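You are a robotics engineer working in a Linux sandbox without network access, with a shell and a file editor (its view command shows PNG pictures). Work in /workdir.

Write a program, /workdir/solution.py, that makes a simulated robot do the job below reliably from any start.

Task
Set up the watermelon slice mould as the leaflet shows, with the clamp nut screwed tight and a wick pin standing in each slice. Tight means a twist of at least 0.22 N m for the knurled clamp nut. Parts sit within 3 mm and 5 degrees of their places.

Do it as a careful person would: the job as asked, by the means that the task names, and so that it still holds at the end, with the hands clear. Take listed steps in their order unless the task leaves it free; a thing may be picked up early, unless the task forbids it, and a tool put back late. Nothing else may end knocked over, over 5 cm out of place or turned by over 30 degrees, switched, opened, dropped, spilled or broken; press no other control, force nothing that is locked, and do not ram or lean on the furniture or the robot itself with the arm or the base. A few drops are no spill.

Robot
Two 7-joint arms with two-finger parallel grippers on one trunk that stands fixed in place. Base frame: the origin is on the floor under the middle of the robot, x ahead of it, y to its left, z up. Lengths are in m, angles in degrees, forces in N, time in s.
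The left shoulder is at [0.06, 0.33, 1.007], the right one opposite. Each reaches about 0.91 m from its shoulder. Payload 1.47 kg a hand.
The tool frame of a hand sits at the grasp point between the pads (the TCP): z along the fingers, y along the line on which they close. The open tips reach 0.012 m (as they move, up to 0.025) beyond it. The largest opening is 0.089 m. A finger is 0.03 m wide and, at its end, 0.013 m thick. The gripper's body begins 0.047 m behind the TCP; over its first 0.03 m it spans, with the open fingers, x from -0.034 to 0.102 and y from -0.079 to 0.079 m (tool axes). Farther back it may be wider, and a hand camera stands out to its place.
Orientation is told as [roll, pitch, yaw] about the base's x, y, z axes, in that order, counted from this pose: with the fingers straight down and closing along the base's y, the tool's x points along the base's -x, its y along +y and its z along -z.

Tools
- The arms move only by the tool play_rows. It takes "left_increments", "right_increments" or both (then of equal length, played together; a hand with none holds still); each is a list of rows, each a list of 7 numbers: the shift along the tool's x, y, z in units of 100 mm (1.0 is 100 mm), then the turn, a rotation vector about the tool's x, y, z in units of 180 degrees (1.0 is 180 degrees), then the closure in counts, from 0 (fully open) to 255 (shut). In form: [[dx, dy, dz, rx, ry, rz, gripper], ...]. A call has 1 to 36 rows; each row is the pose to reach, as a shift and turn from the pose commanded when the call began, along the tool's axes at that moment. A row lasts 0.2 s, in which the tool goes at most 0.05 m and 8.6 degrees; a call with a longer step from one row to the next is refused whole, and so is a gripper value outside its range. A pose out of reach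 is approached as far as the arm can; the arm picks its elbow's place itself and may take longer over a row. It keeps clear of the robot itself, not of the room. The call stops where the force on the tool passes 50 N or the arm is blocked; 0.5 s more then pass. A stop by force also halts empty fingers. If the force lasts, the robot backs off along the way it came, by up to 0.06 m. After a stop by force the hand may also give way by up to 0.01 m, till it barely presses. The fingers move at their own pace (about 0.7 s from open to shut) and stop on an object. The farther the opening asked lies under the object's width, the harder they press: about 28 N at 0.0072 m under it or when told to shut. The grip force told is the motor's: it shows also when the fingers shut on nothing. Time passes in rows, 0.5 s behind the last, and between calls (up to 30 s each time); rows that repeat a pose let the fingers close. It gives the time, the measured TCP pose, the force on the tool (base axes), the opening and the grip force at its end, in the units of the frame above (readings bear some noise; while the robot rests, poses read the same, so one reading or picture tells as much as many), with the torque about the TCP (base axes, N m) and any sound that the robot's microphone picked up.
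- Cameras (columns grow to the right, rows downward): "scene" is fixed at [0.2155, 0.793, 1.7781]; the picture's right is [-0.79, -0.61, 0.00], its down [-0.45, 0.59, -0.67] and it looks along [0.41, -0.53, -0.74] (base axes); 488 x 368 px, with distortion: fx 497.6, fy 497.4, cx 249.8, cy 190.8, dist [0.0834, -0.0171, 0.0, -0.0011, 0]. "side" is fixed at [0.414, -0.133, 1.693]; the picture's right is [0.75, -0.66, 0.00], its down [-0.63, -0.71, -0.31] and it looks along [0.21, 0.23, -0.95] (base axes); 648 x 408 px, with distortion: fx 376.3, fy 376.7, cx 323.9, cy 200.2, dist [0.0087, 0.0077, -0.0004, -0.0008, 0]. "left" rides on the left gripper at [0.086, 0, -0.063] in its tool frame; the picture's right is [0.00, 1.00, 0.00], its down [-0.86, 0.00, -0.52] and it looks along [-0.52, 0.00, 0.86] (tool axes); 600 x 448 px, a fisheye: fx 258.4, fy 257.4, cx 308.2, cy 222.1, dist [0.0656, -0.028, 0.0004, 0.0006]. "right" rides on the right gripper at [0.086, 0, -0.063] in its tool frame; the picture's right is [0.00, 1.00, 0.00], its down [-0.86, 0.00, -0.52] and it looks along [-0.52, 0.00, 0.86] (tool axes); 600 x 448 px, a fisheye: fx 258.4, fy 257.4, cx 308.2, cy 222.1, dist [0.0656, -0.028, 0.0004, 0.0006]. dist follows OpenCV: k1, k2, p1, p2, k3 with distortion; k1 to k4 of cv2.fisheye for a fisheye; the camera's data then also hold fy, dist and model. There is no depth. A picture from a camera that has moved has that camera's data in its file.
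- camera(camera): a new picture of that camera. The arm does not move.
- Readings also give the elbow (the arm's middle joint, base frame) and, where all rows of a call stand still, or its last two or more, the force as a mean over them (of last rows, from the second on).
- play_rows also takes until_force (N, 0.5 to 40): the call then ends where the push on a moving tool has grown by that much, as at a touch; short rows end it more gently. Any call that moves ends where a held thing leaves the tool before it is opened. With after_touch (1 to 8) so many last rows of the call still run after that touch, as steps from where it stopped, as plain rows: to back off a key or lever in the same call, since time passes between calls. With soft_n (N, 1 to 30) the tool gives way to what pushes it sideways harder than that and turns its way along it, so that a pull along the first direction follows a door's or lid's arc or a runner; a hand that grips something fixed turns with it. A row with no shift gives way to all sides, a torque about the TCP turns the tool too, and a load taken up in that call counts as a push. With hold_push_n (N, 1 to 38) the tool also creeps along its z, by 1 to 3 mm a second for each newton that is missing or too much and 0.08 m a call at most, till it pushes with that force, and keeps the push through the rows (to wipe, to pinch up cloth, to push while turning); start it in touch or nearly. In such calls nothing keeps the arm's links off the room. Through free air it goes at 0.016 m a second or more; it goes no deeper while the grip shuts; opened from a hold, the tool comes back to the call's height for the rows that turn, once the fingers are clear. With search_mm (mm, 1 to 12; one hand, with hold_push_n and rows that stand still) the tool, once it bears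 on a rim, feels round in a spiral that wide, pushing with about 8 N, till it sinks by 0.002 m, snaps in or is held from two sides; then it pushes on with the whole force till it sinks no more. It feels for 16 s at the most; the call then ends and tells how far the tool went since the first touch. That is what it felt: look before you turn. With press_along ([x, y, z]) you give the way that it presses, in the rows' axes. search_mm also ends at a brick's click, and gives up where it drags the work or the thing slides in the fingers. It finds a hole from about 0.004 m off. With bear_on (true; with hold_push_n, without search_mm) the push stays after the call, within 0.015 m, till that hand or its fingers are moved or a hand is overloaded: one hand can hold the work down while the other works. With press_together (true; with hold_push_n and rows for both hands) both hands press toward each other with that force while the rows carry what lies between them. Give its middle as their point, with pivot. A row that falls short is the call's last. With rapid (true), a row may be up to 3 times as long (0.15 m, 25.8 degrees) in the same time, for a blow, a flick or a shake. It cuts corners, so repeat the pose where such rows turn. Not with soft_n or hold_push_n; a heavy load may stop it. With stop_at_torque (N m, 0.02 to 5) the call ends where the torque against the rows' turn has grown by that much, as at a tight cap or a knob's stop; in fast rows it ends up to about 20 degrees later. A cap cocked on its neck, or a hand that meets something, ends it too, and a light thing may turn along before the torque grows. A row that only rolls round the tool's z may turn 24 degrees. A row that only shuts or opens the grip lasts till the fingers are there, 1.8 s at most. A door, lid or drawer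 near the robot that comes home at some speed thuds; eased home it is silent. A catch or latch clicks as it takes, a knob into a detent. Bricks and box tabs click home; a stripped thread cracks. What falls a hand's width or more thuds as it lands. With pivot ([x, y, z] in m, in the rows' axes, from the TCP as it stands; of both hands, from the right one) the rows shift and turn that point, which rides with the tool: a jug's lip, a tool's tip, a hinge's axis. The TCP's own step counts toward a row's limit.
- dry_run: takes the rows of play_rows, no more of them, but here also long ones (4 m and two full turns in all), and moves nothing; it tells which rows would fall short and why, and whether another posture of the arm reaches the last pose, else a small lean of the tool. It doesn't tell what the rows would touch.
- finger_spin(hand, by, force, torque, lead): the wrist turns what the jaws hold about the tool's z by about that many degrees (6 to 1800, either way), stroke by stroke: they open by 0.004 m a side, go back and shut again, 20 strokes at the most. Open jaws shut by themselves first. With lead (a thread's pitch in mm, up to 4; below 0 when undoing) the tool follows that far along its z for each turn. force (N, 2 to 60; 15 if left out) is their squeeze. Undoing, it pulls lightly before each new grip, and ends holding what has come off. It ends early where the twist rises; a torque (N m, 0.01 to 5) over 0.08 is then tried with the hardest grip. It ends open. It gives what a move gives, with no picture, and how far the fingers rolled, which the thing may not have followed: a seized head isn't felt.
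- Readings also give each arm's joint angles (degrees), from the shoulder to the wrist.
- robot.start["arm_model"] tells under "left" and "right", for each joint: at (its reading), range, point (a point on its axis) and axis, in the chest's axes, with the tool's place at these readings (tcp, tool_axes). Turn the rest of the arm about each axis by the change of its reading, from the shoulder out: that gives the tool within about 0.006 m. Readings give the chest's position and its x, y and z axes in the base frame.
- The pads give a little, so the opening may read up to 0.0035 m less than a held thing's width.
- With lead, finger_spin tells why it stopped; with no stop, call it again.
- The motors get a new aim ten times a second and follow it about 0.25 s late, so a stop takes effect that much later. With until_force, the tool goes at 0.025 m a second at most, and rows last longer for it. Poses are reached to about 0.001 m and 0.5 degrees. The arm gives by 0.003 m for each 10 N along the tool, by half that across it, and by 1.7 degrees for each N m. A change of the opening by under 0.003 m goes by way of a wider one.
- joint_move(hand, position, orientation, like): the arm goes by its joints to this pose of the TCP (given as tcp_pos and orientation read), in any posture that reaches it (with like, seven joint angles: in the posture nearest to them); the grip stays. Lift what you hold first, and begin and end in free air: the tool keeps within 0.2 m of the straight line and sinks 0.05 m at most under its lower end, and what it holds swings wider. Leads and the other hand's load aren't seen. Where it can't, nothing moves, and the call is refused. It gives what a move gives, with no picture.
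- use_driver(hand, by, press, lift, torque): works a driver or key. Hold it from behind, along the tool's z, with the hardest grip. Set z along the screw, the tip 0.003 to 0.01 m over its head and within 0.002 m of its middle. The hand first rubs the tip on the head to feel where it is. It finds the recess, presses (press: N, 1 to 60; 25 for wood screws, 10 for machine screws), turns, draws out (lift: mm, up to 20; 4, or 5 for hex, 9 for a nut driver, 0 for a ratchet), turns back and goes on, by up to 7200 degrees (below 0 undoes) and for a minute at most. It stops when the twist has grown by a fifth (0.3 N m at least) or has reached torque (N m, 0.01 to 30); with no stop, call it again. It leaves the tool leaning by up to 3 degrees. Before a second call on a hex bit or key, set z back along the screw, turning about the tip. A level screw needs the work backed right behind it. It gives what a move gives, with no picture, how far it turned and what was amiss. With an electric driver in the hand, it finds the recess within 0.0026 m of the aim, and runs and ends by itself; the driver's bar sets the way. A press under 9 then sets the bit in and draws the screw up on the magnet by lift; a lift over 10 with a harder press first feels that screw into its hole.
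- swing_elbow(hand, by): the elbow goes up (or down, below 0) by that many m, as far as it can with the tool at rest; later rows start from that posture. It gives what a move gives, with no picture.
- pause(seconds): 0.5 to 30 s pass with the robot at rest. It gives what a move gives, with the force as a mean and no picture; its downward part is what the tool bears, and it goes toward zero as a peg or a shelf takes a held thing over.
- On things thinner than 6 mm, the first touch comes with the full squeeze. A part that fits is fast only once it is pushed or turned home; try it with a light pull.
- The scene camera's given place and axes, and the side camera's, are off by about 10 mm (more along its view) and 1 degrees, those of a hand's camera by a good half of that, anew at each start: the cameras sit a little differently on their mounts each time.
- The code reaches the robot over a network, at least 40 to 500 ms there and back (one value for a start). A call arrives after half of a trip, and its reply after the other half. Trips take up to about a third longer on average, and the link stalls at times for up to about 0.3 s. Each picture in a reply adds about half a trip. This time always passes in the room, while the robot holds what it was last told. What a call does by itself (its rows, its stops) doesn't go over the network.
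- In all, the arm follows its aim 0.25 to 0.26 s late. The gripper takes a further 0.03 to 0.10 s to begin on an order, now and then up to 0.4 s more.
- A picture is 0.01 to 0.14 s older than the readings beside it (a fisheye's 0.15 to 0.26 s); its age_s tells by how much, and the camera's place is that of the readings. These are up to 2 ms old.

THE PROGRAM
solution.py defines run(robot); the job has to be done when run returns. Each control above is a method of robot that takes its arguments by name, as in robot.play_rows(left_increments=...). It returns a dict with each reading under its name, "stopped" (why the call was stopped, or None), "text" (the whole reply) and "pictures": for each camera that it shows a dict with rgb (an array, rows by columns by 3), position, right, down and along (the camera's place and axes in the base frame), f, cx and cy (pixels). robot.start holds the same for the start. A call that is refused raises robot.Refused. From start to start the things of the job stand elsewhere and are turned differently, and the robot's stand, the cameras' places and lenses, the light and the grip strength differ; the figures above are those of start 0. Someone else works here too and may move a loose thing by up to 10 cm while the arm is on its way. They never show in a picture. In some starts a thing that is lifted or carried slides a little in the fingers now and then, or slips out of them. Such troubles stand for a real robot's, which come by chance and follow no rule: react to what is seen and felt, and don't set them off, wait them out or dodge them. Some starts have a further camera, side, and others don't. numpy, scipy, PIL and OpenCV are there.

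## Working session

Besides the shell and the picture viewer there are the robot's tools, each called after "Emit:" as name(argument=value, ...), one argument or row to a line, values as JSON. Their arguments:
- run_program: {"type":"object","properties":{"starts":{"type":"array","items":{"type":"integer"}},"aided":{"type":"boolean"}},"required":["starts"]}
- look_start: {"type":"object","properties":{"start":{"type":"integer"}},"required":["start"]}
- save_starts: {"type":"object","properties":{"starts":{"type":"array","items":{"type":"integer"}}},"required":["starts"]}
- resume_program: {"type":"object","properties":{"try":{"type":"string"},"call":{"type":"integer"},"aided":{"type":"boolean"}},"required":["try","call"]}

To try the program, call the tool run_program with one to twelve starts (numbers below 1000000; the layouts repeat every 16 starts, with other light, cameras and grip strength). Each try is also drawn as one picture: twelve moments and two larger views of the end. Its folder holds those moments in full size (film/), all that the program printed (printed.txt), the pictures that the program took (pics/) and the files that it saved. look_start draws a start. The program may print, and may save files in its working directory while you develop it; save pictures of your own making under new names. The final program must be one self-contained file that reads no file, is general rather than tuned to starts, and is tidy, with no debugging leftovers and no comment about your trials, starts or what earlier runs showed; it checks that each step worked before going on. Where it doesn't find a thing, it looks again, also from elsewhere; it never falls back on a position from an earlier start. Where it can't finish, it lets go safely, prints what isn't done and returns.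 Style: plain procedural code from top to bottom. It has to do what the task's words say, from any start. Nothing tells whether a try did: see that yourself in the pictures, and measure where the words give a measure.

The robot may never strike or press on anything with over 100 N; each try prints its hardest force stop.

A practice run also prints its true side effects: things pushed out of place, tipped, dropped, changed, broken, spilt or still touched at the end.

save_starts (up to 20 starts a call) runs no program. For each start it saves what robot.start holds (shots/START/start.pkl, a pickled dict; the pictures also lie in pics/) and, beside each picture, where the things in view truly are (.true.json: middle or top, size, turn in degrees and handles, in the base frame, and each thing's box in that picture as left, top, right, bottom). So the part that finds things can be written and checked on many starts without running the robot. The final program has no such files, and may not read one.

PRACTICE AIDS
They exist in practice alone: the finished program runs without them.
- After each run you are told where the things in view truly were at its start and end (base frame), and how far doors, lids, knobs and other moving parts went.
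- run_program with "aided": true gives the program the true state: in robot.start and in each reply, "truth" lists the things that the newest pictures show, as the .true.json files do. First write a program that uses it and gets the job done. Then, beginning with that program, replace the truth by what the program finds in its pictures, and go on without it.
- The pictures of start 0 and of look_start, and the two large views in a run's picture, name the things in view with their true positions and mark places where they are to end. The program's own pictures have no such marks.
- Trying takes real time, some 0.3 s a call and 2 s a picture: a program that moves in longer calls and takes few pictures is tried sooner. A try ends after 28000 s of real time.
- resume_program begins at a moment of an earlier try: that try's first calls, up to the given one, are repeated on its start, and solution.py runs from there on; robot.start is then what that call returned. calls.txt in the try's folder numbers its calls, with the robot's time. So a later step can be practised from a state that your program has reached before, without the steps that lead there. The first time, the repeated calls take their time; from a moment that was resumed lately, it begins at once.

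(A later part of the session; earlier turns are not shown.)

```bash
cd /workdir && ls && ls dev src && cat build.py && cat dev/x11.py
```

```text
__pycache__
build.py
dev
pics
runs
shots
solution.py
src
src_bak1
src_bak2
src_bak3
src_bak4
src_bak5
src_bak6
start0
tools_mont.py
v
dev:
base0.py
base1.py
blk.py
c1.py
c2.py
c3.py
c4.py
c5.py
c6.py
calls.py
dbg.py
e1.py
e10.py
e11.py
e2.py
e3.py
e4.py
e5.py
e6.py
e7.py
e8.py
e9.py
ed.py
err.py
final_a.py
h1.py
h2.py
j1.py
k1.py
k2.py
k3.py
k4.py
k5.py
k6.py
k7.py
last.py
m1.py
mkres.py
o1.py
o2.py
off.py
p1.py
p2.py
p3.py
p4.py
p5.py
p6.py
q1.py
q10.py
q2.py
q3.py
q4.py
q5.py
q6.py
q7.py
q8.py
q9.py
res.py
res.sh
s1.py
s2.py
slides.py
sum.sh
t1.py
t2.py
up.py
v1.py
v2.py
v5.py
x1.py
x10.py
x11.py
x2.py
x3.py
x4.py
x5.py
x6.py
x7.py
x8.py
x9.py

src:
1_motion.py
2_camera.py
3_things.py
4_planner.py
5_job.py
import glob,sys
s="\n".join(open(f).read() for f in sorted(glob.glob('src/[0-9]_*.py')))
if 'final' in sys.argv: s="".join(l for l in s.splitlines(True) if not l.rstrip().endswith('#dev'))
else:
    s+=open('dev/dbg.py').read()
    for a in sys.argv[1:]: s+=open(a).read()
open('solution.py','w').write(s); compile(s,'solution.py','exec'); print(len(s.splitlines()),'lines')

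# ---- stroke variants
def set_up():
    shots = survey()
    for part in parts_of("core") + parts_of("nut"): find(part, shots)
    nut,=parts_of("nut"); bring(PARTS[0],True)
    for p in parts_of("divider"): p["kind0"]=1
    globals()["is_due"]=lambda part: True
    bring(nut,True)
    def state():
        t=[t for t in DEV["truth"] if "core" in t["name"]][0]; return np.array([1000*t["centre"][0],1000*t["centre"][1],t["yaw"]])
    for name,stroke,grip,bear in (("270",270,0,0),("210",210,0,0),("270light",270,0.029,0),("270bear",270,0,0.002),("210light",210,0.029,0)):
        hand,above=reach_round(nut,stroke/2); log=[]; n=1500//stroke
        for sign in (1,-1):
            s0=state(); F=[]
            for k in range(n):
                move(hand,opening=grip)
                if bear: move(hand,shifted(AIM[hand],-bear*UP))
                by=roll(hand,sign*stroke,sign*PITCH*stroke/360,stop_at_torque=0.12); F.append((round(length(NOW[hand+"_contact_force"][:2])),round(NOW[hand+"_contact_force"][2])))
                if bear: move(hand,shifted(AIM[hand],bear*UP),opening=0.042)
                else: move(hand,opening=0.042)
                if by!=sign*stroke: print("RESULT stopped",by)
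                if k<n-1: roll(hand,-by)
            print("RESULT",name,sign,"lean %.1f"%(180-lean(AIM[hand])),(state()-s0).round(),F,NOW[hand+"_joint angles"][6])
        move(hand,above,rest=2); track_pan(look(hand))
```

```bash
cd /workdir && cat src/1_motion.py
```

```text
"""Set up the watermelon slice mould: core, six dividers, clamp nut, six wick pins.

The hand cameras are calibrated on the rim of the pan. Each part is found by fitting
its outline, taken with a grasp that keeps the hand clear of everything else, and
felt into its place. A part that is moved, slides or falls is found and taken again.

Lengths are in m, angles in degrees. A pose is a 4 x 4 matrix; that of a part has its
origin in the middle of the part's foot, with z pointing to its top.
"""
import contextlib
import functools
import itertools
import math

import cv2
import numpy as np
from scipy import ndimage
from scipy.optimize import least_squares, minimize
from scipy.spatial.transform import Rotation


class Setback(Exception):
    """A step has not worked."""


class Refusal(Setback):
    """The robot has declined a move, so nothing has moved."""


# ---------------------------------------------------------------- poses

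UP = np.array([0.0, 0.0, 1.0])
FINGERS_DOWN = np.diag([-1.0, 1.0, -1.0, 1.0])
inverse = np.linalg.inv
length = np.linalg.norm


def pose_at(place=(0, 0, 0), angles=(0, 0, 0)):
    pose = np.eye(4)
    pose[:3, :3] = Rotation.from_euler("xyz", angles, degrees=True).as_matrix()
    pose[:3, 3] = place
    return pose


def tool_at(place, angles):
    return pose_at(place, angles) @ FINGERS_DOWN


def level(angle):
    """The level unit vector with this heading."""
    return np.array([math.cos(math.radians(angle)), math.sin(math.radians(angle)), 0.0])


def heading(vector):
    return math.degrees(math.atan2(vector[1], vector[0]))


def lean(pose):
    return math.degrees(math.acos(np.clip(pose[2, 2], -1, 1)))


def apart(pose, other):
    """How far two poses differ, in place or else at 0.1 m from it."""
    return max(length((pose - other)[:3, 3]), 0.07 * length((pose - other)[:3, :3]))


def apply(pose, points):
    return np.asarray(points) @ pose[:3, :3].T + pose[:3, 3]


def shifted(pose, by):
    pose = pose.copy()
    pose[:3, 3] += by
    return pose


def turned(pose, vector, about):
    """The pose turned by a rotation vector (degrees) about a point."""
    turn = np.eye(4)
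    turn[:3, :3] = Rotation.from_rotvec(np.radians(vector)).as_matrix()
    turn[:3, 3] = about - turn[:3, :3] @ about
    return turn @ pose


def grid(*axes):
    return np.stack(np.meshgrid(*axes, indexing="ij"), -1)


def box(x, y, z, step=1.0):
    """Points on the faces of a box; its corners alone if no step is given."""
    points = grid(*[np.linspace(a, b, max(2, round((b - a) / step) + 1)) for a, b in (x, y, z)])
    on_face = np.ones(points.shape[:3], bool)
    on_face[1:-1, 1:-1, 1:-1] = False
    return points[on_face]


def cylinder(radius, low, high):
    return np.array([radius * level(a) + z * UP for z in (low, high) for a in range(0, 360, 15)])


# ---------------------------------------------------------------- the arms

SIDE = {"left": 1, "right": -1}
OTHER = {"left": "right", "right": "left"}
WIDEST = 0.0887
FLANGE = np.array([0, 0, -0.2468, 1])   # where the arm ends, in the tool's frame
ROBOT = {}      # the link to the robot
NOW = {}        # the newest readings
FRAME = {"room": np.eye(4)}     # and, once known, the poses of the pan, the board and both tools
AIM = {}        # the commanded pose of each tool
OPENING = {}    # the commanded opening of each gripper
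ADRIFT = set()  # hands whose commanded pose is known only roughly, after a stop


def read(reply):
    NOW.update(reply)
    for hand in SIDE:
        FRAME[hand] = tool_at(NOW[hand + "_tcp_pos"], NOW[hand + "_orientation"])
    return reply


def call(control, **arguments):
    robot = ROBOT["link"]
    try:
        return read(getattr(robot, control)(**arguments))
    except robot.Refused as refusal:
        raise Refusal(f"{control} was refused: {refusal}") from None


def shoulder(hand):
    return np.array([0.06, 0.33 * SIDE[hand], 1.007])


def bearing(hand, place):
    return heading(place - shoulder(hand))


def angles_of(pose):
    """Roll, pitch and yaw of a tool."""
    return np.array([heading([-pose[2, 2], pose[2, 1]]), heading([math.hypot(*pose[:2, 0]), pose[2, 0]]),
                     heading(-pose[:, 0])])


def arm_posture(hand, poses):
    """With the elbow up: the span from shoulder to wrist (straight at 0.649 m) and the three angles of the wrist."""
    def unit(vectors):
        return vectors / length(vectors, axis=-1, keepdims=True)

    def dot(a, b):
        return (a * b).sum(-1, keepdims=True)

    x, y, z = np.moveaxis(poses[..., :3, :3], -1, 0)
    flange = (poses @ FLANGE)[..., :3] - shoulder(hand)
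    crank = -unit(flange * [1, 1, 0])
    for _ in range(3):
        wrist = flange + 0.076 * crank
        span, out = length(wrist, axis=-1, keepdims=True), unit(wrist * [1, 1, 0])
        slope = np.arcsin(wrist[..., 2:] / span) - np.arccos(np.minimum(1, (0.0347 + span ** 2) / (0.7024 * span)))
        forearm = np.cos(slope - 0.2225) * out + np.sin(slope - 0.2225) * UP
        crank = unit(dot(forearm, z) * z - forearm)
    sideways = np.cross(UP, out)
    angles = (np.arctan2(dot(z, sideways), dot(z, np.cross(sideways, forearm))), np.arccos(dot(forearm, z)),
              np.arctan2(dot(crank, y), -dot(crank, x)))
    return span[..., 0], *(np.degrees(angle[..., 0]) for angle in angles)


def stretch(hand, pose):
    return arm_posture(hand, pose)[0]


def within_reach(hand, pose, about, limit):
    """The pose, leaning out about a point as far as the reach of the arm demands."""
    while stretch(hand, pose) > limit and pose[2, 2] < -0.5:
        pose = turned(pose, -0.5 * level(bearing(hand, about) + 90), about)
    return pose


def drawn_in(hand, pose):
    """The pose, shifted toward the shoulder as far as the reach of the arm demands."""
    return shifted(pose, -max(0, stretch(hand, pose) - 0.645) * level(bearing(hand, pose[:3, 3])))


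def steps_between(hand, start, end, step):
    """Poses one row apart, turning the way round that keeps the wrist off its end stop."""
    first, way, options = angles_of(start), (end - start)[:3, 3], []
    for round_about in (-360, 0, 360):
        turn = angles_of(end) - first + [0, 0, round_about]
        count = max(1, math.ceil(max(length(way) / step, np.abs(turn).sum() / 8.4) - 1e-6))
        options.append([tool_at(start[:3, 3] + k / count * way, first + k / count * turn) for k in range(1, count + 1)])
    poses = min(options, key=lambda poses: (np.abs(arm_posture(hand, np.array(poses))[3]).max() > 170, len(poses)))
    poses = [start] + [drawn_in(hand, pose) for pose in poses[:-1]] + [end]
    return [shifted(pose, back * (before - pose)[:3, 3]) for before, pose in zip(poses, poses[1:])
            for back in ((0.5, 0) if length((before - pose)[:3, 3]) > 0.049 else (0,))]


def row_to(hand, pose):
    change = inverse(AIM[hand]) @ pose
    turn = Rotation.from_matrix(change[:3, :3]).as_rotvec() / math.pi
    return [float(v) for v in (*change[:3, 3] * 10, *turn, 255 * (1 - OPENING[hand] / WIDEST))]


def lose_aim():
    for hand in SIDE:
        AIM[hand] = FRAME[hand]
        ADRIFT.add(hand)


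def move(hand, *way, opening=None, step=0.04, rest=0, **stops):
    """Go through these poses. Tells whether one of the stops asked for ended the move."""
    if opening is not None:
        OPENING[hand] = opening
    poses = [AIM[hand]]
    for pose in way:
        poses += steps_between(hand, poses[-1], pose, step)
    poses = poses[1 if way else 0:] + poses[-1:] * rest
    while poses:
        rows = [row_to(hand, pose) for pose in poses[:36]]
        rows = list(itertools.takewhile(lambda row: length(row[3:6]) < 0.94, rows))
        reply = call("play_rows", **{hand + "_increments": rows}, **stops)
        end, poses = poses[len(rows) - 1], poses[len(rows):]
        if reply["stopped"] and "on the row" in reply["stopped"]:
            line = end[:3, 3] - AIM[hand][:3, 3]
            share = (FRAME[hand] - AIM[hand])[:3, 3] @ line / max(line @ line, 1e-12)
            AIM[hand] = shifted(AIM[hand], share * line)
            return True
        if reply["stopped"] or apart(FRAME[hand], end) > 0.02:
            lose_aim()
            if stops and "asked" in (reply["stopped"] or ""):
                return True
            raise Setback(reply["stopped"] or f"the {hand} hand fell short")
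        AIM[hand] = end
    return False


def swing(hand, pose, like=None):
    """Go by the joints: into the posture with the elbow up, or one like these angles. This makes the aim exact."""
    _, twist, bend, spin = (float(value) for value in arm_posture(hand, pose))
    elbow_up = [-SIDE[hand] * bearing(hand, pose[:3, 3]), 35, 0, 85, -SIDE[hand] * twist, bend, -SIDE[hand] * spin]
    reply = call("joint_move", hand=hand, position=pose[:3, 3].tolist(), orientation=angles_of(pose).tolist(),
                 like=like or elbow_up)
    if reply["stopped"]:
        lose_aim()
        raise Setback(reply["stopped"])
    AIM[hand] = pose
    ADRIFT.discard(hand)


def raised(pose, height):
    """The pose lifted, if need be, to this height over the board."""
    return shifted(pose, max(0, FRAME["pan"][2, 3] + height - pose[2, 3]) * UP)


def lift_elbow(hand):
    """Bring back an elbow that has drifted sideways, toward the wall or the other arm."""
    sideways = level(bearing(hand, (FRAME[hand] @ FLANGE)[:3]) + 90)
    if abs((NOW[hand + "_elbow"] - shoulder(hand)) @ sideways) > 0.05 or abs(NOW[hand + "_joint angles"][2]) > 35:
        call("swing_elbow", hand=hand, by=0.2)
        dbg("  elbow", NOW[hand + "_joint angles"], ((FRAME[hand] - AIM[hand])[:3, 3] * 1000).round(1))  #dev


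def parking_pose(hand):
    return tool_at([0.47, FRAME["pan"][1, 3] + 0.36 * SIDE[hand], FRAME["pan"][2, 3] + 0.24], [0, 0, 180])


def go(hand, pose, opening=None, height=0.13, rest=2):
    """Up, across and down, clear of everything on the board."""
    way = [drawn_in(hand, raised(AIM[hand], height)), drawn_in(hand, raised(pose, height)), pose]
    if hand in ADRIFT or opening is not None and way[0][2, 3] > AIM[hand][2, 3]:
        move(hand, way.pop(0))
    lift_elbow(hand)
    if hand in ADRIFT:
        try:
            swing(hand, AIM[hand])
        except Refusal:
            swing(hand, shifted(parking_pose(hand), [0.12, -0.15 * SIDE[hand], 0]))
    move(hand, *way, opening=opening, rest=rest)
    if rest and apart(FRAME[hand], pose) > 0.0035:
        dbghand("off aim", hand)  #dev
        with contextlib.suppress(Refusal):
            swing(hand, pose, list(NOW[hand + "_joint angles"]))


def park(hand):
    if apart(AIM[hand], parking_pose(hand)) > 0.02:
        go(hand, parking_pose(hand), rest=0)


def travel(hand, pose, opening=None):
    park(OTHER[hand])
    go(hand, pose, opening)
```

```bash
cd /workdir && cat src/5_job.py
```

```text
# ---------------------------------------------------------------- finding things

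SEARCH_VIEWS = [(-8, -115), (0, 0), (-8, 115)]
SOCKET_PLAY = {"core": (2.5, 2.5, 2), "divider": (3, 3, 2.5), "nut": (5, 5, 12), "pin": (9, 9, 3.5)}     # mm


def nearer_hand(place):
    return min(SIDE, key=lambda hand: length(place - shoulder(hand)))


def survey():
    """Find the pan and calibrate the cameras on it. Returns the pictures taken."""
    rows = {}
    for hand in SIDE:
        AIM[hand], OPENING[hand] = FRAME[hand], WIDEST
        inward = np.clip(AIM[hand][1, 3], -0.3, 0.36) - AIM[hand][1, 3]
        rows[hand + "_increments"] = [row_to(hand, shifted(AIM[hand], [0, y, 0])) for y in np.linspace(0, inward, 9)]
    call("play_rows", **rows)
    for x, z in ((0.58, 0.98), (0.52, 1.03), (0.62, 1.02)):
        for hand in ("right", "left"):
            swing(hand, tool_at([x, 0.02 + 0.19 * SIDE[hand], z], [0, 32, 180 - 15 * SIDE[hand]]))
        call("pause", seconds=0.5)
        shots = [look(hand) for hand in SIDE]
        rough = search_rim(shots, np.array([0.7, 0.03, 0.79]), 0.25, np.arange(-0.08, 0.081, 0.008), 0.003)[1]
        dbg("rough", rough)  #dev
        FRAME["pan"] = pose_at(rough - RIM_HEIGHT * UP)
        views = [view(hand, rough, *how) for hand in ("right", "left") for how in CALIBRATION_VIEWS]
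        if calibrate(views, rough):
            FRAME["board"] = FRAME["pan"]
            FRAME["board"] = fit(views, BOARD, FRAME["pan"], STANDING)
            dbg("calibrated", FRAME["pan"][:3, 3], FRAME["board"][:3, 3], heading(FRAME["board"][:, 0]))  #dev
            return shots + views
    raise Setback("the pan was not found")


def look_round(place, distance):
    """Pictures of a place from three sides, taken with the hand clear of the wall and the leaflet."""
    hand, obstacles, shots = nearer_hand(place), obstacles_of(None), []
    for tilt, spin in SEARCH_VIEWS:
        pose = view_pose(hand, place, tilt, spin, distance)
        while clearance(obstacles, apply(pose, hand_pieces(0, WIDEST))) < 0.012:
            pose = shifted(pose, 0.03 * (apply(FRAME["board"], (-0.05, 0, 0.25)) - pose[:3, 3]))
        travel(hand, drawn_in(hand, pose))
        shots.append(look(hand))
    return shots


def note_socket(part, pose):
    """If this pose puts a part in a free socket of its kind, note that. Parts of one kind swap their sockets."""
    kind = part["kind"]
    for owner in parts_of(kind) if kind == "pin" or lean(pose) < 10 else ():
        for frame, socket in owner["sockets"].items():
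            off = middle_of(kind, pose) - middle_of(kind, FRAME[frame] @ socket)
            if owner["on"] != frame and length(1000 * off / SOCKET_PLAY[kind]) < 1:
                owner["sockets"][frame], part["sockets"][frame] = part["sockets"][frame], socket
                part.update(on=frame, pose=socket)
                dbg("  in socket", frame, off * 1000)  #dev
                return True
    return False


def settle(part, shots, pose):
    """Note a pose that was found. A part that stands on its end, or lies on its face, is set quite level."""
    kind = part["kind"]
    floor = ground(height_map(part), middle_of(kind, pose))
    if kind == "core" and pose[:3, 2] @ (UP if abs(pose[2, 2]) > 0.9 else part["pose"][:3, 2]) < 0:
        pose = pose @ END_FOR_END
    if kind in ("core", "nut") and lean(pose) < 20 and abs(pose[2, 3] - floor) < 0.006:
        pose = fit(shots, part, pose_at([*pose[:2, 3], floor]), STANDING)
    if kind == "divider" and abs(pose[2, 1]) > 0.996 and abs(middle_of(kind, pose)[2] - floor) < 0.0035:
        pose = pose_at([*pose[:2, 3], floor + 0.001], [0, 90, heading(pose[:, 2])]) @ pose_at(angles=[0, 0, 90])
        pose = fit(shots, part, pose, STANDING, about=pose_at(middle_of(kind, pose)))
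    if not note_socket(part, pose):
        note_pose(part, "room", pose)
        part["tumbled"] |= lean(pose) > 20
    dbgpart("found", part)  #dev


def find(part, shots=None):
    """Search for a part: in the pictures given, round the place where it was last, then all over the board."""
    spots = [middle_of(part["kind"], pose_of(part))] + [apply(FRAME["board"], (0.03, y, 0)) for y in (0, 0.25, -0.25)]
    visited, glimpses = [], []
    for spot in spots:
        wide = shots or look_round(np.r_[spot[:2], FRAME["board"][2, 3]], 0.28)
        for place in sightings(wide, part):
            if sum(length(place - other) < 0.012 for other in visited) > 1:
                continue
            visited.append(place)
            close = shots or look_round(place, 0.17)
            pose, quality = (search_pin if part["kind"] == "pin" else search_pose)(close, part, place)
            dbg("search", part["kind"], place, quality)  #dev
            if part["kind"] == "pin" and fit_quality(close, part, pose) > 0.3 and note_socket(part, pose):
                return None
            if quality > 0.5:
                return settle(part, close, pose)
            glimpses.append((quality, close, pose))
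        shots = None
    quality, close, pose = max(glimpses, key=lambda glimpse: glimpse[0], default=(0, None, None))
    if quality < 0.15:
        raise Setback(f"the {part['kind']} was not found")
    return settle(part, close, pose)


def mislay(part):
    note_pose(part, "room", pose_of(part))
    part["on"] = None


def lose(part, reason):
    mislay(part)
    raise Setback(f"the {part['kind']} {reason}")


def support(shots, part, pose):
    """By how many points the visible outline of a part speaks for a pose, rather than against it."""
    counts, shares = matches(shots, part, pose).T
    dbg("  match", counts, shares)  #dev
    return counts @ (2 * shares - 1)


def update(part, shot, pose):
    """The pose of a part that is about to be taken, as a new picture shows it."""
    if part["on"] == "room":
        pose = fit([shot], part, pose, STANDING, about=pose_at(middle_of(part["kind"], pose)))
        if part["kind"] == "core" and lean(pose) < 5:
            pose = fit_core_face([shot], pose)
        seen = pose
    else:
        seen = fit([shot], part, pose, SLOTTED)
    if support([shot], part, seen) < -6:
        lose(part, "is not where it was")
    note_pose(part, part["on"], pose)
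    dbgpart("update", part, seen)  #dev
    return pose


def upside_down(core, shot):
    """Whether the core stands on its top. Once it has been turned over, its two ends are compared."""
    shine = bevel_shine(shot, pose_of(core))
    dbg("  shine", shine)  #dev
    if shine > core.get("shine", 0.075 if core["tumbled"] else 0.04):
        return False
    core.update(shine=0.9 * shine, pose=core["pose"] @ END_FOR_END)
    return True


# ---------------------------------------------------------------- moving a part

# How far over its place in a socket a part meets the opening.
ENTRY = {"pan": {"core": 0.028, "divider": 0.032, "nut": 0.0035, "pin": 0.01},
         "board": {"divider": 0.0145, "pin": 0.019}}
NUDGES = [(0, 0), (1, 0), (0, 1), (-1, 0), (0, -1), (1, 1), (-1, 1), (-1, -1), (1, -1),
          (2, 0), (0, 2), (-2, 0), (0, -2)]


def backed_off(tool, distance):
    """The pose drawn back upward, in the plane of the pads."""
    way = UP - tool[2, 1] * tool[:3, 1]
    return shifted(tool, distance * way / length(way))


def holds_something(hand):
    return NOW[hand + "_grip_width"] > OPENING[hand] + 0.001


def close_on(part, plan, pose):
    """Feel down to the grasp and shut the fingers. Tells whether they hold the part."""
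    hand, hold, tool = plan["hand"], plan["hold"], pose @ plan["grasp"]
    if not move(hand, backed_off(tool, 0.008), until_force=8):
        move(hand, tool, step=0.003, rest=1, until_force=6)
    dbghand("at", hand)  #dev
    if (FRAME[hand] - tool)[2, 3] > 0.004:
        return False
    if hold["press"]:
        move(hand, backed_off(AIM[hand], -hold["press"]), rest=1)
        dbghand("pressed", hand)  #dev
    move(hand, opening=hold["shut"])
    dbghand("shut", hand)  #dev
    if not (holds_something(hand) and -0.004 < NOW[hand + "_grip_width"] - hold["width"] < 0.002):
        return False
    note_pose(part, hand, pose)
    part["pose"][1, 3] = inverse(plan["grasp"])[1, 3]
    return True


def take(part, plan):
    """Close the fingers on a part and lift it. Tells whether the plan still held."""
    hand, grasp, pose = plan["hand"], plan["grasp"], plan["start"]
    travel(hand, backed_off(pose @ grasp, 0.06), plan["hold"]["coming"])
    for closer in (True, False) if part["on"] == "room" else (False,):
        shot = look(hand)
        pose = update(part, shot, pose)
        change = inverse(plan["start"]) @ pose
        if length(change[:3, 3]) > 0.003 or abs(heading(change[:, 0])) > 8:
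            return False
        if closer and move(hand, backed_off(pose @ grasp, 0.03), rest=2, until_force=8):
            lose(part, "is in the way of the fingers")
    if part["kind"] == "core" and "into" in plan and upside_down(part, shot):
        return False
    if not close_on(part, plan, pose):
        lose(part, "is not between the fingers")
    move(hand, shifted(AIM[hand], 0.021 * UP), step=0.007)
    dbgpart("lifted", part)  #dev
    return True


def drag(part, attempt):
    """Rest the finger tips on a part that cannot be grasped where it lies, and draw it away from there."""
    hand, touch, stroke = plan_drag(part, attempt)
    dbg("SHOVE", hand, angles_of(touch).round(), stroke)  #dev
    travel(hand, shifted(touch, 0.035 * UP), 0)
    mislay(part)
    move(hand, shifted(touch, -0.003 * UP), step=0.003, until_force=4)
    move(hand, shifted(AIM[hand], -0.002 * UP))
    move(hand, shifted(AIM[hand], stroke), step=0.004, until_force=6)
    move(hand, shifted(AIM[hand], 0.03 * UP), step=0.006)


def hand_over(part, giving, taking):
    giver, taker = giving["hand"], taking["hand"]
    go(giver, taking["start"] @ inverse(part["pose"]), height=carrying_height(part["kind"]))
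    dbgpart("offered", part)  #dev
    go(taker, backed_off(pose_of(part) @ taking["grasp"], 0.05), taking["hold"]["coming"])
    taken = close_on(part, taking, pose_of(part))
    free, opening = (giver, giving["hold"]["going"]) if taken else (taker, taking["hold"]["coming"])
    move(free, opening=opening)
    move(free, AIM[free] @ pose_at(-0.06 * UP), step=0.02)
    park(free)
    dbgpart("handed", part)  #dev
    if not taken:
        raise Setback(f"the {part['kind']} was not handed over")


def lower(hand, goal, entry):
    """Go down till the part meets something, slowest at the opening. Returns the height left over the goal."""
    heights = [AIM[hand][2, 3] - goal[2, 3]]
    while heights[-1] > -0.004:
        heights.append(heights[-1] - (0.002 if -0.003 < heights[-1] - entry < 0.006 else 0.004))
    move(hand, *[shifted(goal, height * UP) for height in heights[1:]], rest=2, until_force=6)
    dbghand("down %.1f" % (1000 * (FRAME[hand] - goal)[2, 3]), hand)  #dev
    return (FRAME[hand] - goal)[2, 3]


def feel_in(hand, goal, entry):
    """Feel for the opening and lower the part into it. Returns the height left over the goal, or None.

    A part that has slid in the fingers meets everything early. One that gives way in them sinks bit by bit.
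    """
    ahead, drop = level(heading(goal[:, 1]) + 90), min(0.007, 0.45 * entry)
    height, misses, strays = entry + 0.016, [entry, entry], []
    for x, y in NUDGES + NUDGES[:5]:
        strays.append((FRAME[hand] - AIM[hand])[:3, 3] * [1, 1, 0])
        aim = shifted(goal, 0.0015 * (x * ahead + y * np.cross(UP, ahead)) - sum(strays) / (len(strays) + 1.5))
        before = sorted(misses)[-2]
        clear = shifted(AIM[hand], (goal[2, 3] + max(height, before) + 0.005 - AIM[hand][2, 3]) * UP)
        move(hand, clear, shifted(aim, (clear - goal)[2, 3] * UP))
        height = lower(hand, aim, entry)
        if height < before - drop:
            break
        misses.append(height)
        dbg("!! blocked")  #dev
    if height > misses[-1] - drop / 2 and height > 0.0015:
        return None
    while 0.0015 < height < before - 0.001:
        aim = shifted(aim, (FRAME[hand] - AIM[hand])[:3, 3] * [1, 1, 0])
        before, height = height, lower(hand, aim, entry)
    return height


def let_go(plan):
    """Take any pull off a part, open the fingers and draw back."""
    hand = plan["hand"]
    pull = -NOW[hand + "_contact_force"][2]
    if pull > 0.8:
        move(hand, shifted(AIM[hand], -0.001 * min(4, pull + 0.5) * UP), rest=1)
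        dbghand("eased", hand)  #dev
    move(hand, opening=plan["hold"]["going"])
    move(hand, backed_off(AIM[hand], 0.055), step=0.025, rest=2)


def put_in(part, plan):
    """Carry a part to its socket, feel it in and let go. A pin has to meet the bottom of its hole."""
    hand, frame, kind = plan["hand"], plan["into"], part["kind"]
    socket, entry = inverse(FRAME[frame]) @ plan["end"], ENTRY[frame][kind]
    go(hand, shifted(plan["end"] @ inverse(part["pose"]), (entry + 0.026) * UP), height=carrying_height(kind))
    if frame == "pan":
        track_pan(look(hand))
    dbgpan()  #dev
    dbgpart("hover", part)  #dev
    height = feel_in(hand, FRAME[frame] @ socket @ inverse(part["pose"]), entry)
    if height is None or kind == "pin" and height < -0.0035:
        raise Setback(f"the {kind} does not go in")
    dbgpart("in", part)  #dev
    part.update(on=frame, pose=socket)
    let_go(plan)


def spare_place(part, plan):
    """Where a held part can be set down: on the mat, turned as at either end of its way, or else where it was."""
    poses = [turned(pose, yaw * UP, np.zeros(3)) for pose in (plan["start"], plan["end"]) if pose is not None
             for yaw in range(0, 360, 30)]
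    spare = plan_move(part, [(plan["hold"], plan["grasp"], 0)], None, resting_places(part, poses), [plan["hand"]])
    return spare["end"] if spare else plan["start"]


def put_down(part, plan, place):
    hand, goal = plan["hand"], place @ inverse(part["pose"])
    go(hand, shifted(goal, 0.025 * UP), height=carrying_height(part["kind"]))
    lower(hand, goal, 0)
    mislay(part)
    let_go(plan)


def in_socket(part, shots):
    """Whether the pictures show a part in its socket."""
    socket = pose_of(part)
    if part["kind"] == "pin":
        return any(pose is not None and lean(pose) < 10 for pose in (fit_pin(shot, socket) for shot in shots))
    pose = fit(shots, part, socket, SEATED)
    dbgpart("seated", part, pose)  #dev
    dbg("  off", (pose - socket)[:3, 3] * 1000, lean(pose))  #dev
    return support(shots, part, pose) > 6 and length((pose - socket)[:3, 3]) < 0.003 and lean(pose) < 5


def check_socket(part, hand):
    """Make sure of a part that has been put in: from where the hand is, and in doubt from all round."""
    shot = look(hand)
    if part["on"] == "pan":
        track_pan(shot)
    if not (in_socket(part, [shot]) or in_socket(part, look_round(middle_of(part["kind"], pose_of(part)), 0.17))):
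        lose(part, "is not in its socket")


def carry_out(part, plan):
    """Move a part as planned, as far as that goes."""
    try:
        if not take(part, plan):
            return
        if "then" in plan:
            hand_over(part, plan, plan["then"])
            plan = plan["then"]
        if "into" in plan:
            put_in(part, plan)
            check_socket(part, plan["hand"])
        else:
            put_down(part, plan, spare_place(part, plan) if plan["end"] is None else plan["end"])
    except Setback as setback:
        print("Trying again:", setback)
        dbgtrouble(part)  #dev
        withdraw(part, plan.get("then", plan) if part["on"] == OTHER[plan["hand"]] else plan)


def clear_away(hand):
    """Let go of anything that the fingers have caught, and bring the hand up."""
    if holds_something(hand):
        move(hand, opening=min(WIDEST, NOW[hand + "_grip_width"] + 0.006))
    move(hand, raised(AIM[hand], 0.13))


def withdraw(part, plan):
    """After a setback: set down what is still held, and bring the hand up."""
    hand = plan["hand"]
    part["failed"].append((hand, plan["grasp"]))
    for _ in range(3):
        if part["on"] != hand or not holds_something(hand):
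            break
        try:
            move(hand, raised(AIM[hand], carrying_height(part["kind"])), step=0.01)
            return put_down(part, plan, spare_place(part, plan))
        except Setback as setback:
            print("Not set down:", setback)
    if part["on"] == hand:
        mislay(part)
        part["tumbled"] = True
    clear_away(hand)


# ---------------------------------------------------------------- the clamp nut

PITCH = 0.00125
STROKE = 210
TWIST = 0.33


def roll(hand, by, sink=0.0, **stops):
    """Turn the tool about its own axis. Returns how far it turned."""
    start, shares = AIM[hand], np.linspace(0, 1, math.ceil(abs(by) / (6 if stops else 22)) + 1)[1:]
    closure, wrist = row_to(hand, start)[6], NOW[hand + "_joint angles"][6]
    rows = [[0, 0, float(10 * sink * share), 0, 0, float(by / 180 * share), closure] for share in shares]
    reply = call("play_rows", **{hand + "_increments": rows}, **stops)
    AIM[hand] = start @ pose_at(sink * UP, [0, 0, by])
    if reply["stopped"] or apart(FRAME[hand], AIM[hand]) > 0.02:
        lose_aim()
        if "asked" not in (reply["stopped"] or ""):
            raise Setback(reply["stopped"] or f"the {hand} hand fell short")
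        return min(by - 1, abs(NOW[hand + "_joint angles"][6] - wrist))
    return by


def reach_round(nut, spin):
    """Bring the open fingers round the knob of the nut. Returns the hand and the pose from which it came."""
    knob = apply(pose_of(nut), 0.049 * UP)
    hand = nearer_hand(knob)
    grip = tool_at(knob, [0, 0, bearing(hand, knob) + 180 + spin])
    above, near, grip = (within_reach(hand, shifted(grip, z * UP), knob, 0.646) for z in (0.04, 0.012, 0))
    travel(hand, above, 0.044)
    move(hand, near, step=0.02)
    move(hand, grip, step=0.004, rest=1)
    return hand, above


def tighten(nut):
    """Run the nut down stroke by stroke, then twist it while bearing on the pan."""
    hand, above = reach_round(nut, STROKE / 2)
    for _ in range(14):
        move(hand, opening=0)
        by = roll(hand, STROKE, PITCH * STROKE / 360, stop_at_torque=0.12)
        dbghand("stroke %d" % by, hand)  #dev
        move(hand, opening=0.042)
        roll(hand, -max(by, 1))
        if by < STROKE:
            break
    idle = NOW[hand + "_moment"][2]
    move(hand, opening=0)
    move(hand, shifted(AIM[hand], -0.005 * UP), rest=3)
    twist = 0
    for _ in range(20):
        roll(hand, 1.5)
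        twist = abs(NOW[hand + "_moment"][2] - idle)
        dbghand("twist %.2f" % twist, hand)  #dev
        if twist > TWIST:
            break
    move(hand, shifted(AIM[hand], 0.005 * UP), opening=0.044)
    move(hand, above, rest=2)
    nut["pose"] = pose_at(RIM_HEIGHT * UP)
    check_socket(nut, hand)
    dbgpan()  #dev
    if twist < TWIST:
        raise Setback("the nut does not get tight")
    print(f"The nut is tightened with {twist:.2f} N m.")
    nut["tight"] = True


def unscrew(nut):
    """Loosen the nut while bearing on the pan, then run it up till it sits free on the stud."""
    hand, _ = reach_round(nut, -STROKE / 2)
    nut["tight"] = False
    move(hand, opening=0)
    move(hand, shifted(AIM[hand], -0.005 * UP), rest=3)
    roll(hand, -30, stop_at_torque=1)
    move(hand, shifted(AIM[hand], 0.005 * UP), opening=0.042)
    roll(hand, 30)
    for _ in range(12):
        move(hand, opening=0)
        roll(hand, -STROKE, -PITCH * STROKE / 360, stop_at_torque=1)
        dbghand("undone", hand)  #dev
        move(hand, opening=0.042)
        roll(hand, STROKE)
    move(hand, shifted(AIM[hand], 0.04 * UP), rest=2)
    nut["pose"] = nut["sockets"]["pan"]
    check_socket(nut, hand)
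    dbgpan()  #dev


# ---------------------------------------------------------------- the wick pins

def pin_offsets(pins):
    """How far the top of each pin stands off the axis of its hole; None for a pin that is not seen."""
    middle = apply(FRAME["pan"], 0.065 * UP)
    offsets = [None] * len(pins)
    for spin in (0, 50, -50):
        shot = view(nearer_hand(middle), middle, 0, spin, 0.15)
        track_pan(shot)
        for i, pin in enumerate(pins):
            pose = fit_pin(shot, pose_of(pin)) if offsets[i] is None else None
            if pose is not None:
                offsets[i] = (apply(pose, 0.06 * UP) - apply(pose_of(pin), 0.06 * UP)) * [1, 1, 0]
        if all(offset is not None for offset in offsets):
            break
    return offsets


def right_pin(pin, offset):
    """Rest the finger tips on the head of a pin and draw it upright, till its shaft bears on the side of the hole."""
    hand, touch = plan_touch(pin, apply(pose_of(pin), 0.06 * UP) + offset, [(0.005, 0)])
    stroke = -offset * (1 + 0.0021 / length(offset))
    park(OTHER[hand])
    if apart(FRAME[hand], AIM[hand]) > 0.0018:
        ADRIFT.add(hand)
    go(hand, shifted(touch, 0.006 * UP), 0, height=0.115, rest=1)
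    way = [(0, 4), (0, 2), (0, 1), (0, -1.8), (0, -1.8), (0.33, -1.8), (0.67, -1.8), *[(1, -1.8)] * 3,
           (1, -0.9), (1, 0.5), (1, 3), (1, 8)]
    move(hand, *[shifted(touch, share * stroke + height / 1000 * UP) for share, height in way])


def stand_pins_up(pins):
    """The pins are loose in their holes. Right the one that leans most, till all stand within about four degrees.

    Tells whether they do. A pin that is not seen in its hole has to be found again.
    """
    for attempt in range(60):
        offsets = pin_offsets(pins)
        dbgpins(offsets)  #dev
        for pin, offset in zip(pins, offsets):
            if offset is None:
                mislay(pin)
                return False
        pin, offset = max(zip(pins, offsets), key=lambda pair: length(pair[1]))
        if length(offset) < min(0.0039, 0.0034 + 0.00002 * attempt):
            return True
        right_pin(pin, offset)
    raise Setback("not all pins stand upright")


# ---------------------------------------------------------------- the job

def is_due(part):
    """Whether all that the leaflet puts in before this kind of part is in the pan."""
    earlier = itertools.takewhile(lambda other: other["kind"] != part["kind"], PARTS)
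    return all(other["on"] == "pan" for other in earlier)


def lies_in_pan(part):
    off_middle = (middle_of(part["kind"], pose_of(part)) - FRAME["pan"][:3, 3])[:2]
    return part["on"] in ("room", None) and length(off_middle) < RIM_RADIUS


def make_room(part):
    """Take the mould apart round a part that has fallen in: pins, nut, the two nearest dividers, or else the core.

    Tells whether anything could be taken out.
    """
    dbg("MAKE ROOM")  #dev
    place, before = apply(pose_of(part), 0.024 * UP), sum(other["on"] == "pan" for other in PARTS)
    for pin in seated("pin"):
        bring(pin, inward=False)
    for nut in seated("nut"):
        unscrew(nut)
        bring(nut, inward=False)
    nearest = sorted(seated("divider") or seated("core"), key=lambda other: length(pose_of(other)[:3, 3] - place))
    for other in itertools.islice((other for other in nearest if choose_plan(other, "board")), 2):
        bring(other, inward=False)
    return sum(other["on"] == "pan" for other in PARTS) < before


def bring(part, inward):
    """Bring a part into the pan, or out of it, however often it has to be found and taken again."""
    for attempt in range(15):
        if part["on"] is None:
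            find(part)
        frame = "pan" if inward and is_due(part) else "board"
        if part["on"] == frame or frame not in part["sockets"] and part["on"] == "room" and not lies_in_pan(part):
            return
        plan = choose_plan(part, frame)
        dbgplan(part, plan)  #dev
        if (plan is None or attempt % 5 == 4) and lies_in_pan(part) and make_room(part):
            mislay(part)
        elif plan is None:
            drag(part, attempt)
        else:
            carry_out(part, plan)
    raise Setback(f"a {part['kind']} could not be put in its place")


def next_step():
    """Do the first open step of the leaflet, unless a part lies loose in the pan. Tells whether all is done."""
    nut, = parts_of("nut")
    waiting = [part for part in PARTS if part["on"] != "pan"]
    if nut["on"] == "pan" and not nut["tight"]:
        tighten(nut)
    elif waiting:
        bring(max(waiting, key=lies_in_pan), inward=True)
    else:
        return stand_pins_up(parts_of("pin"))
    return False


def set_up():
    shots = survey()
    for part in parts_of("core") + parts_of("nut"):
        find(part, shots)
    setbacks = 0
    for _ in range(60):
        try:
            if next_step():
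                return
        except Setback as setback:
            setbacks += 1
            if setbacks > 3:
                raise
            print("Trying again:", setback)
            for hand in SIDE:
                clear_away(hand)
    raise Setback("parts keep leaving their places")


def open_steps():
    done = {"seating the core": seated("core"), "slotting the dividers": len(seated("divider")) == 6,
            "tightening the nut": parts_of("nut")[0]["tight"], "standing the wick pins": False}
    return [step for step in done if not done[step]]


def run(robot):
    robot = dbgwrap(robot)  #dev
    ROBOT["link"] = robot
    PARTS[:] = list_parts()
    read(robot.start)
    try:
        set_up()
        print("The mould is set up.")
    except Setback as setback:
        print(f"Stopped, since {setback}. Not done: {', '.join(open_steps())}.")
    for hand in SIDE if "pan" in FRAME else ():
        try:
            clear_away(hand)
            park(hand)
        except Setback as setback:
            print(f"The {hand} hand is not parked: {setback}")
    dbgend()  #dev
```

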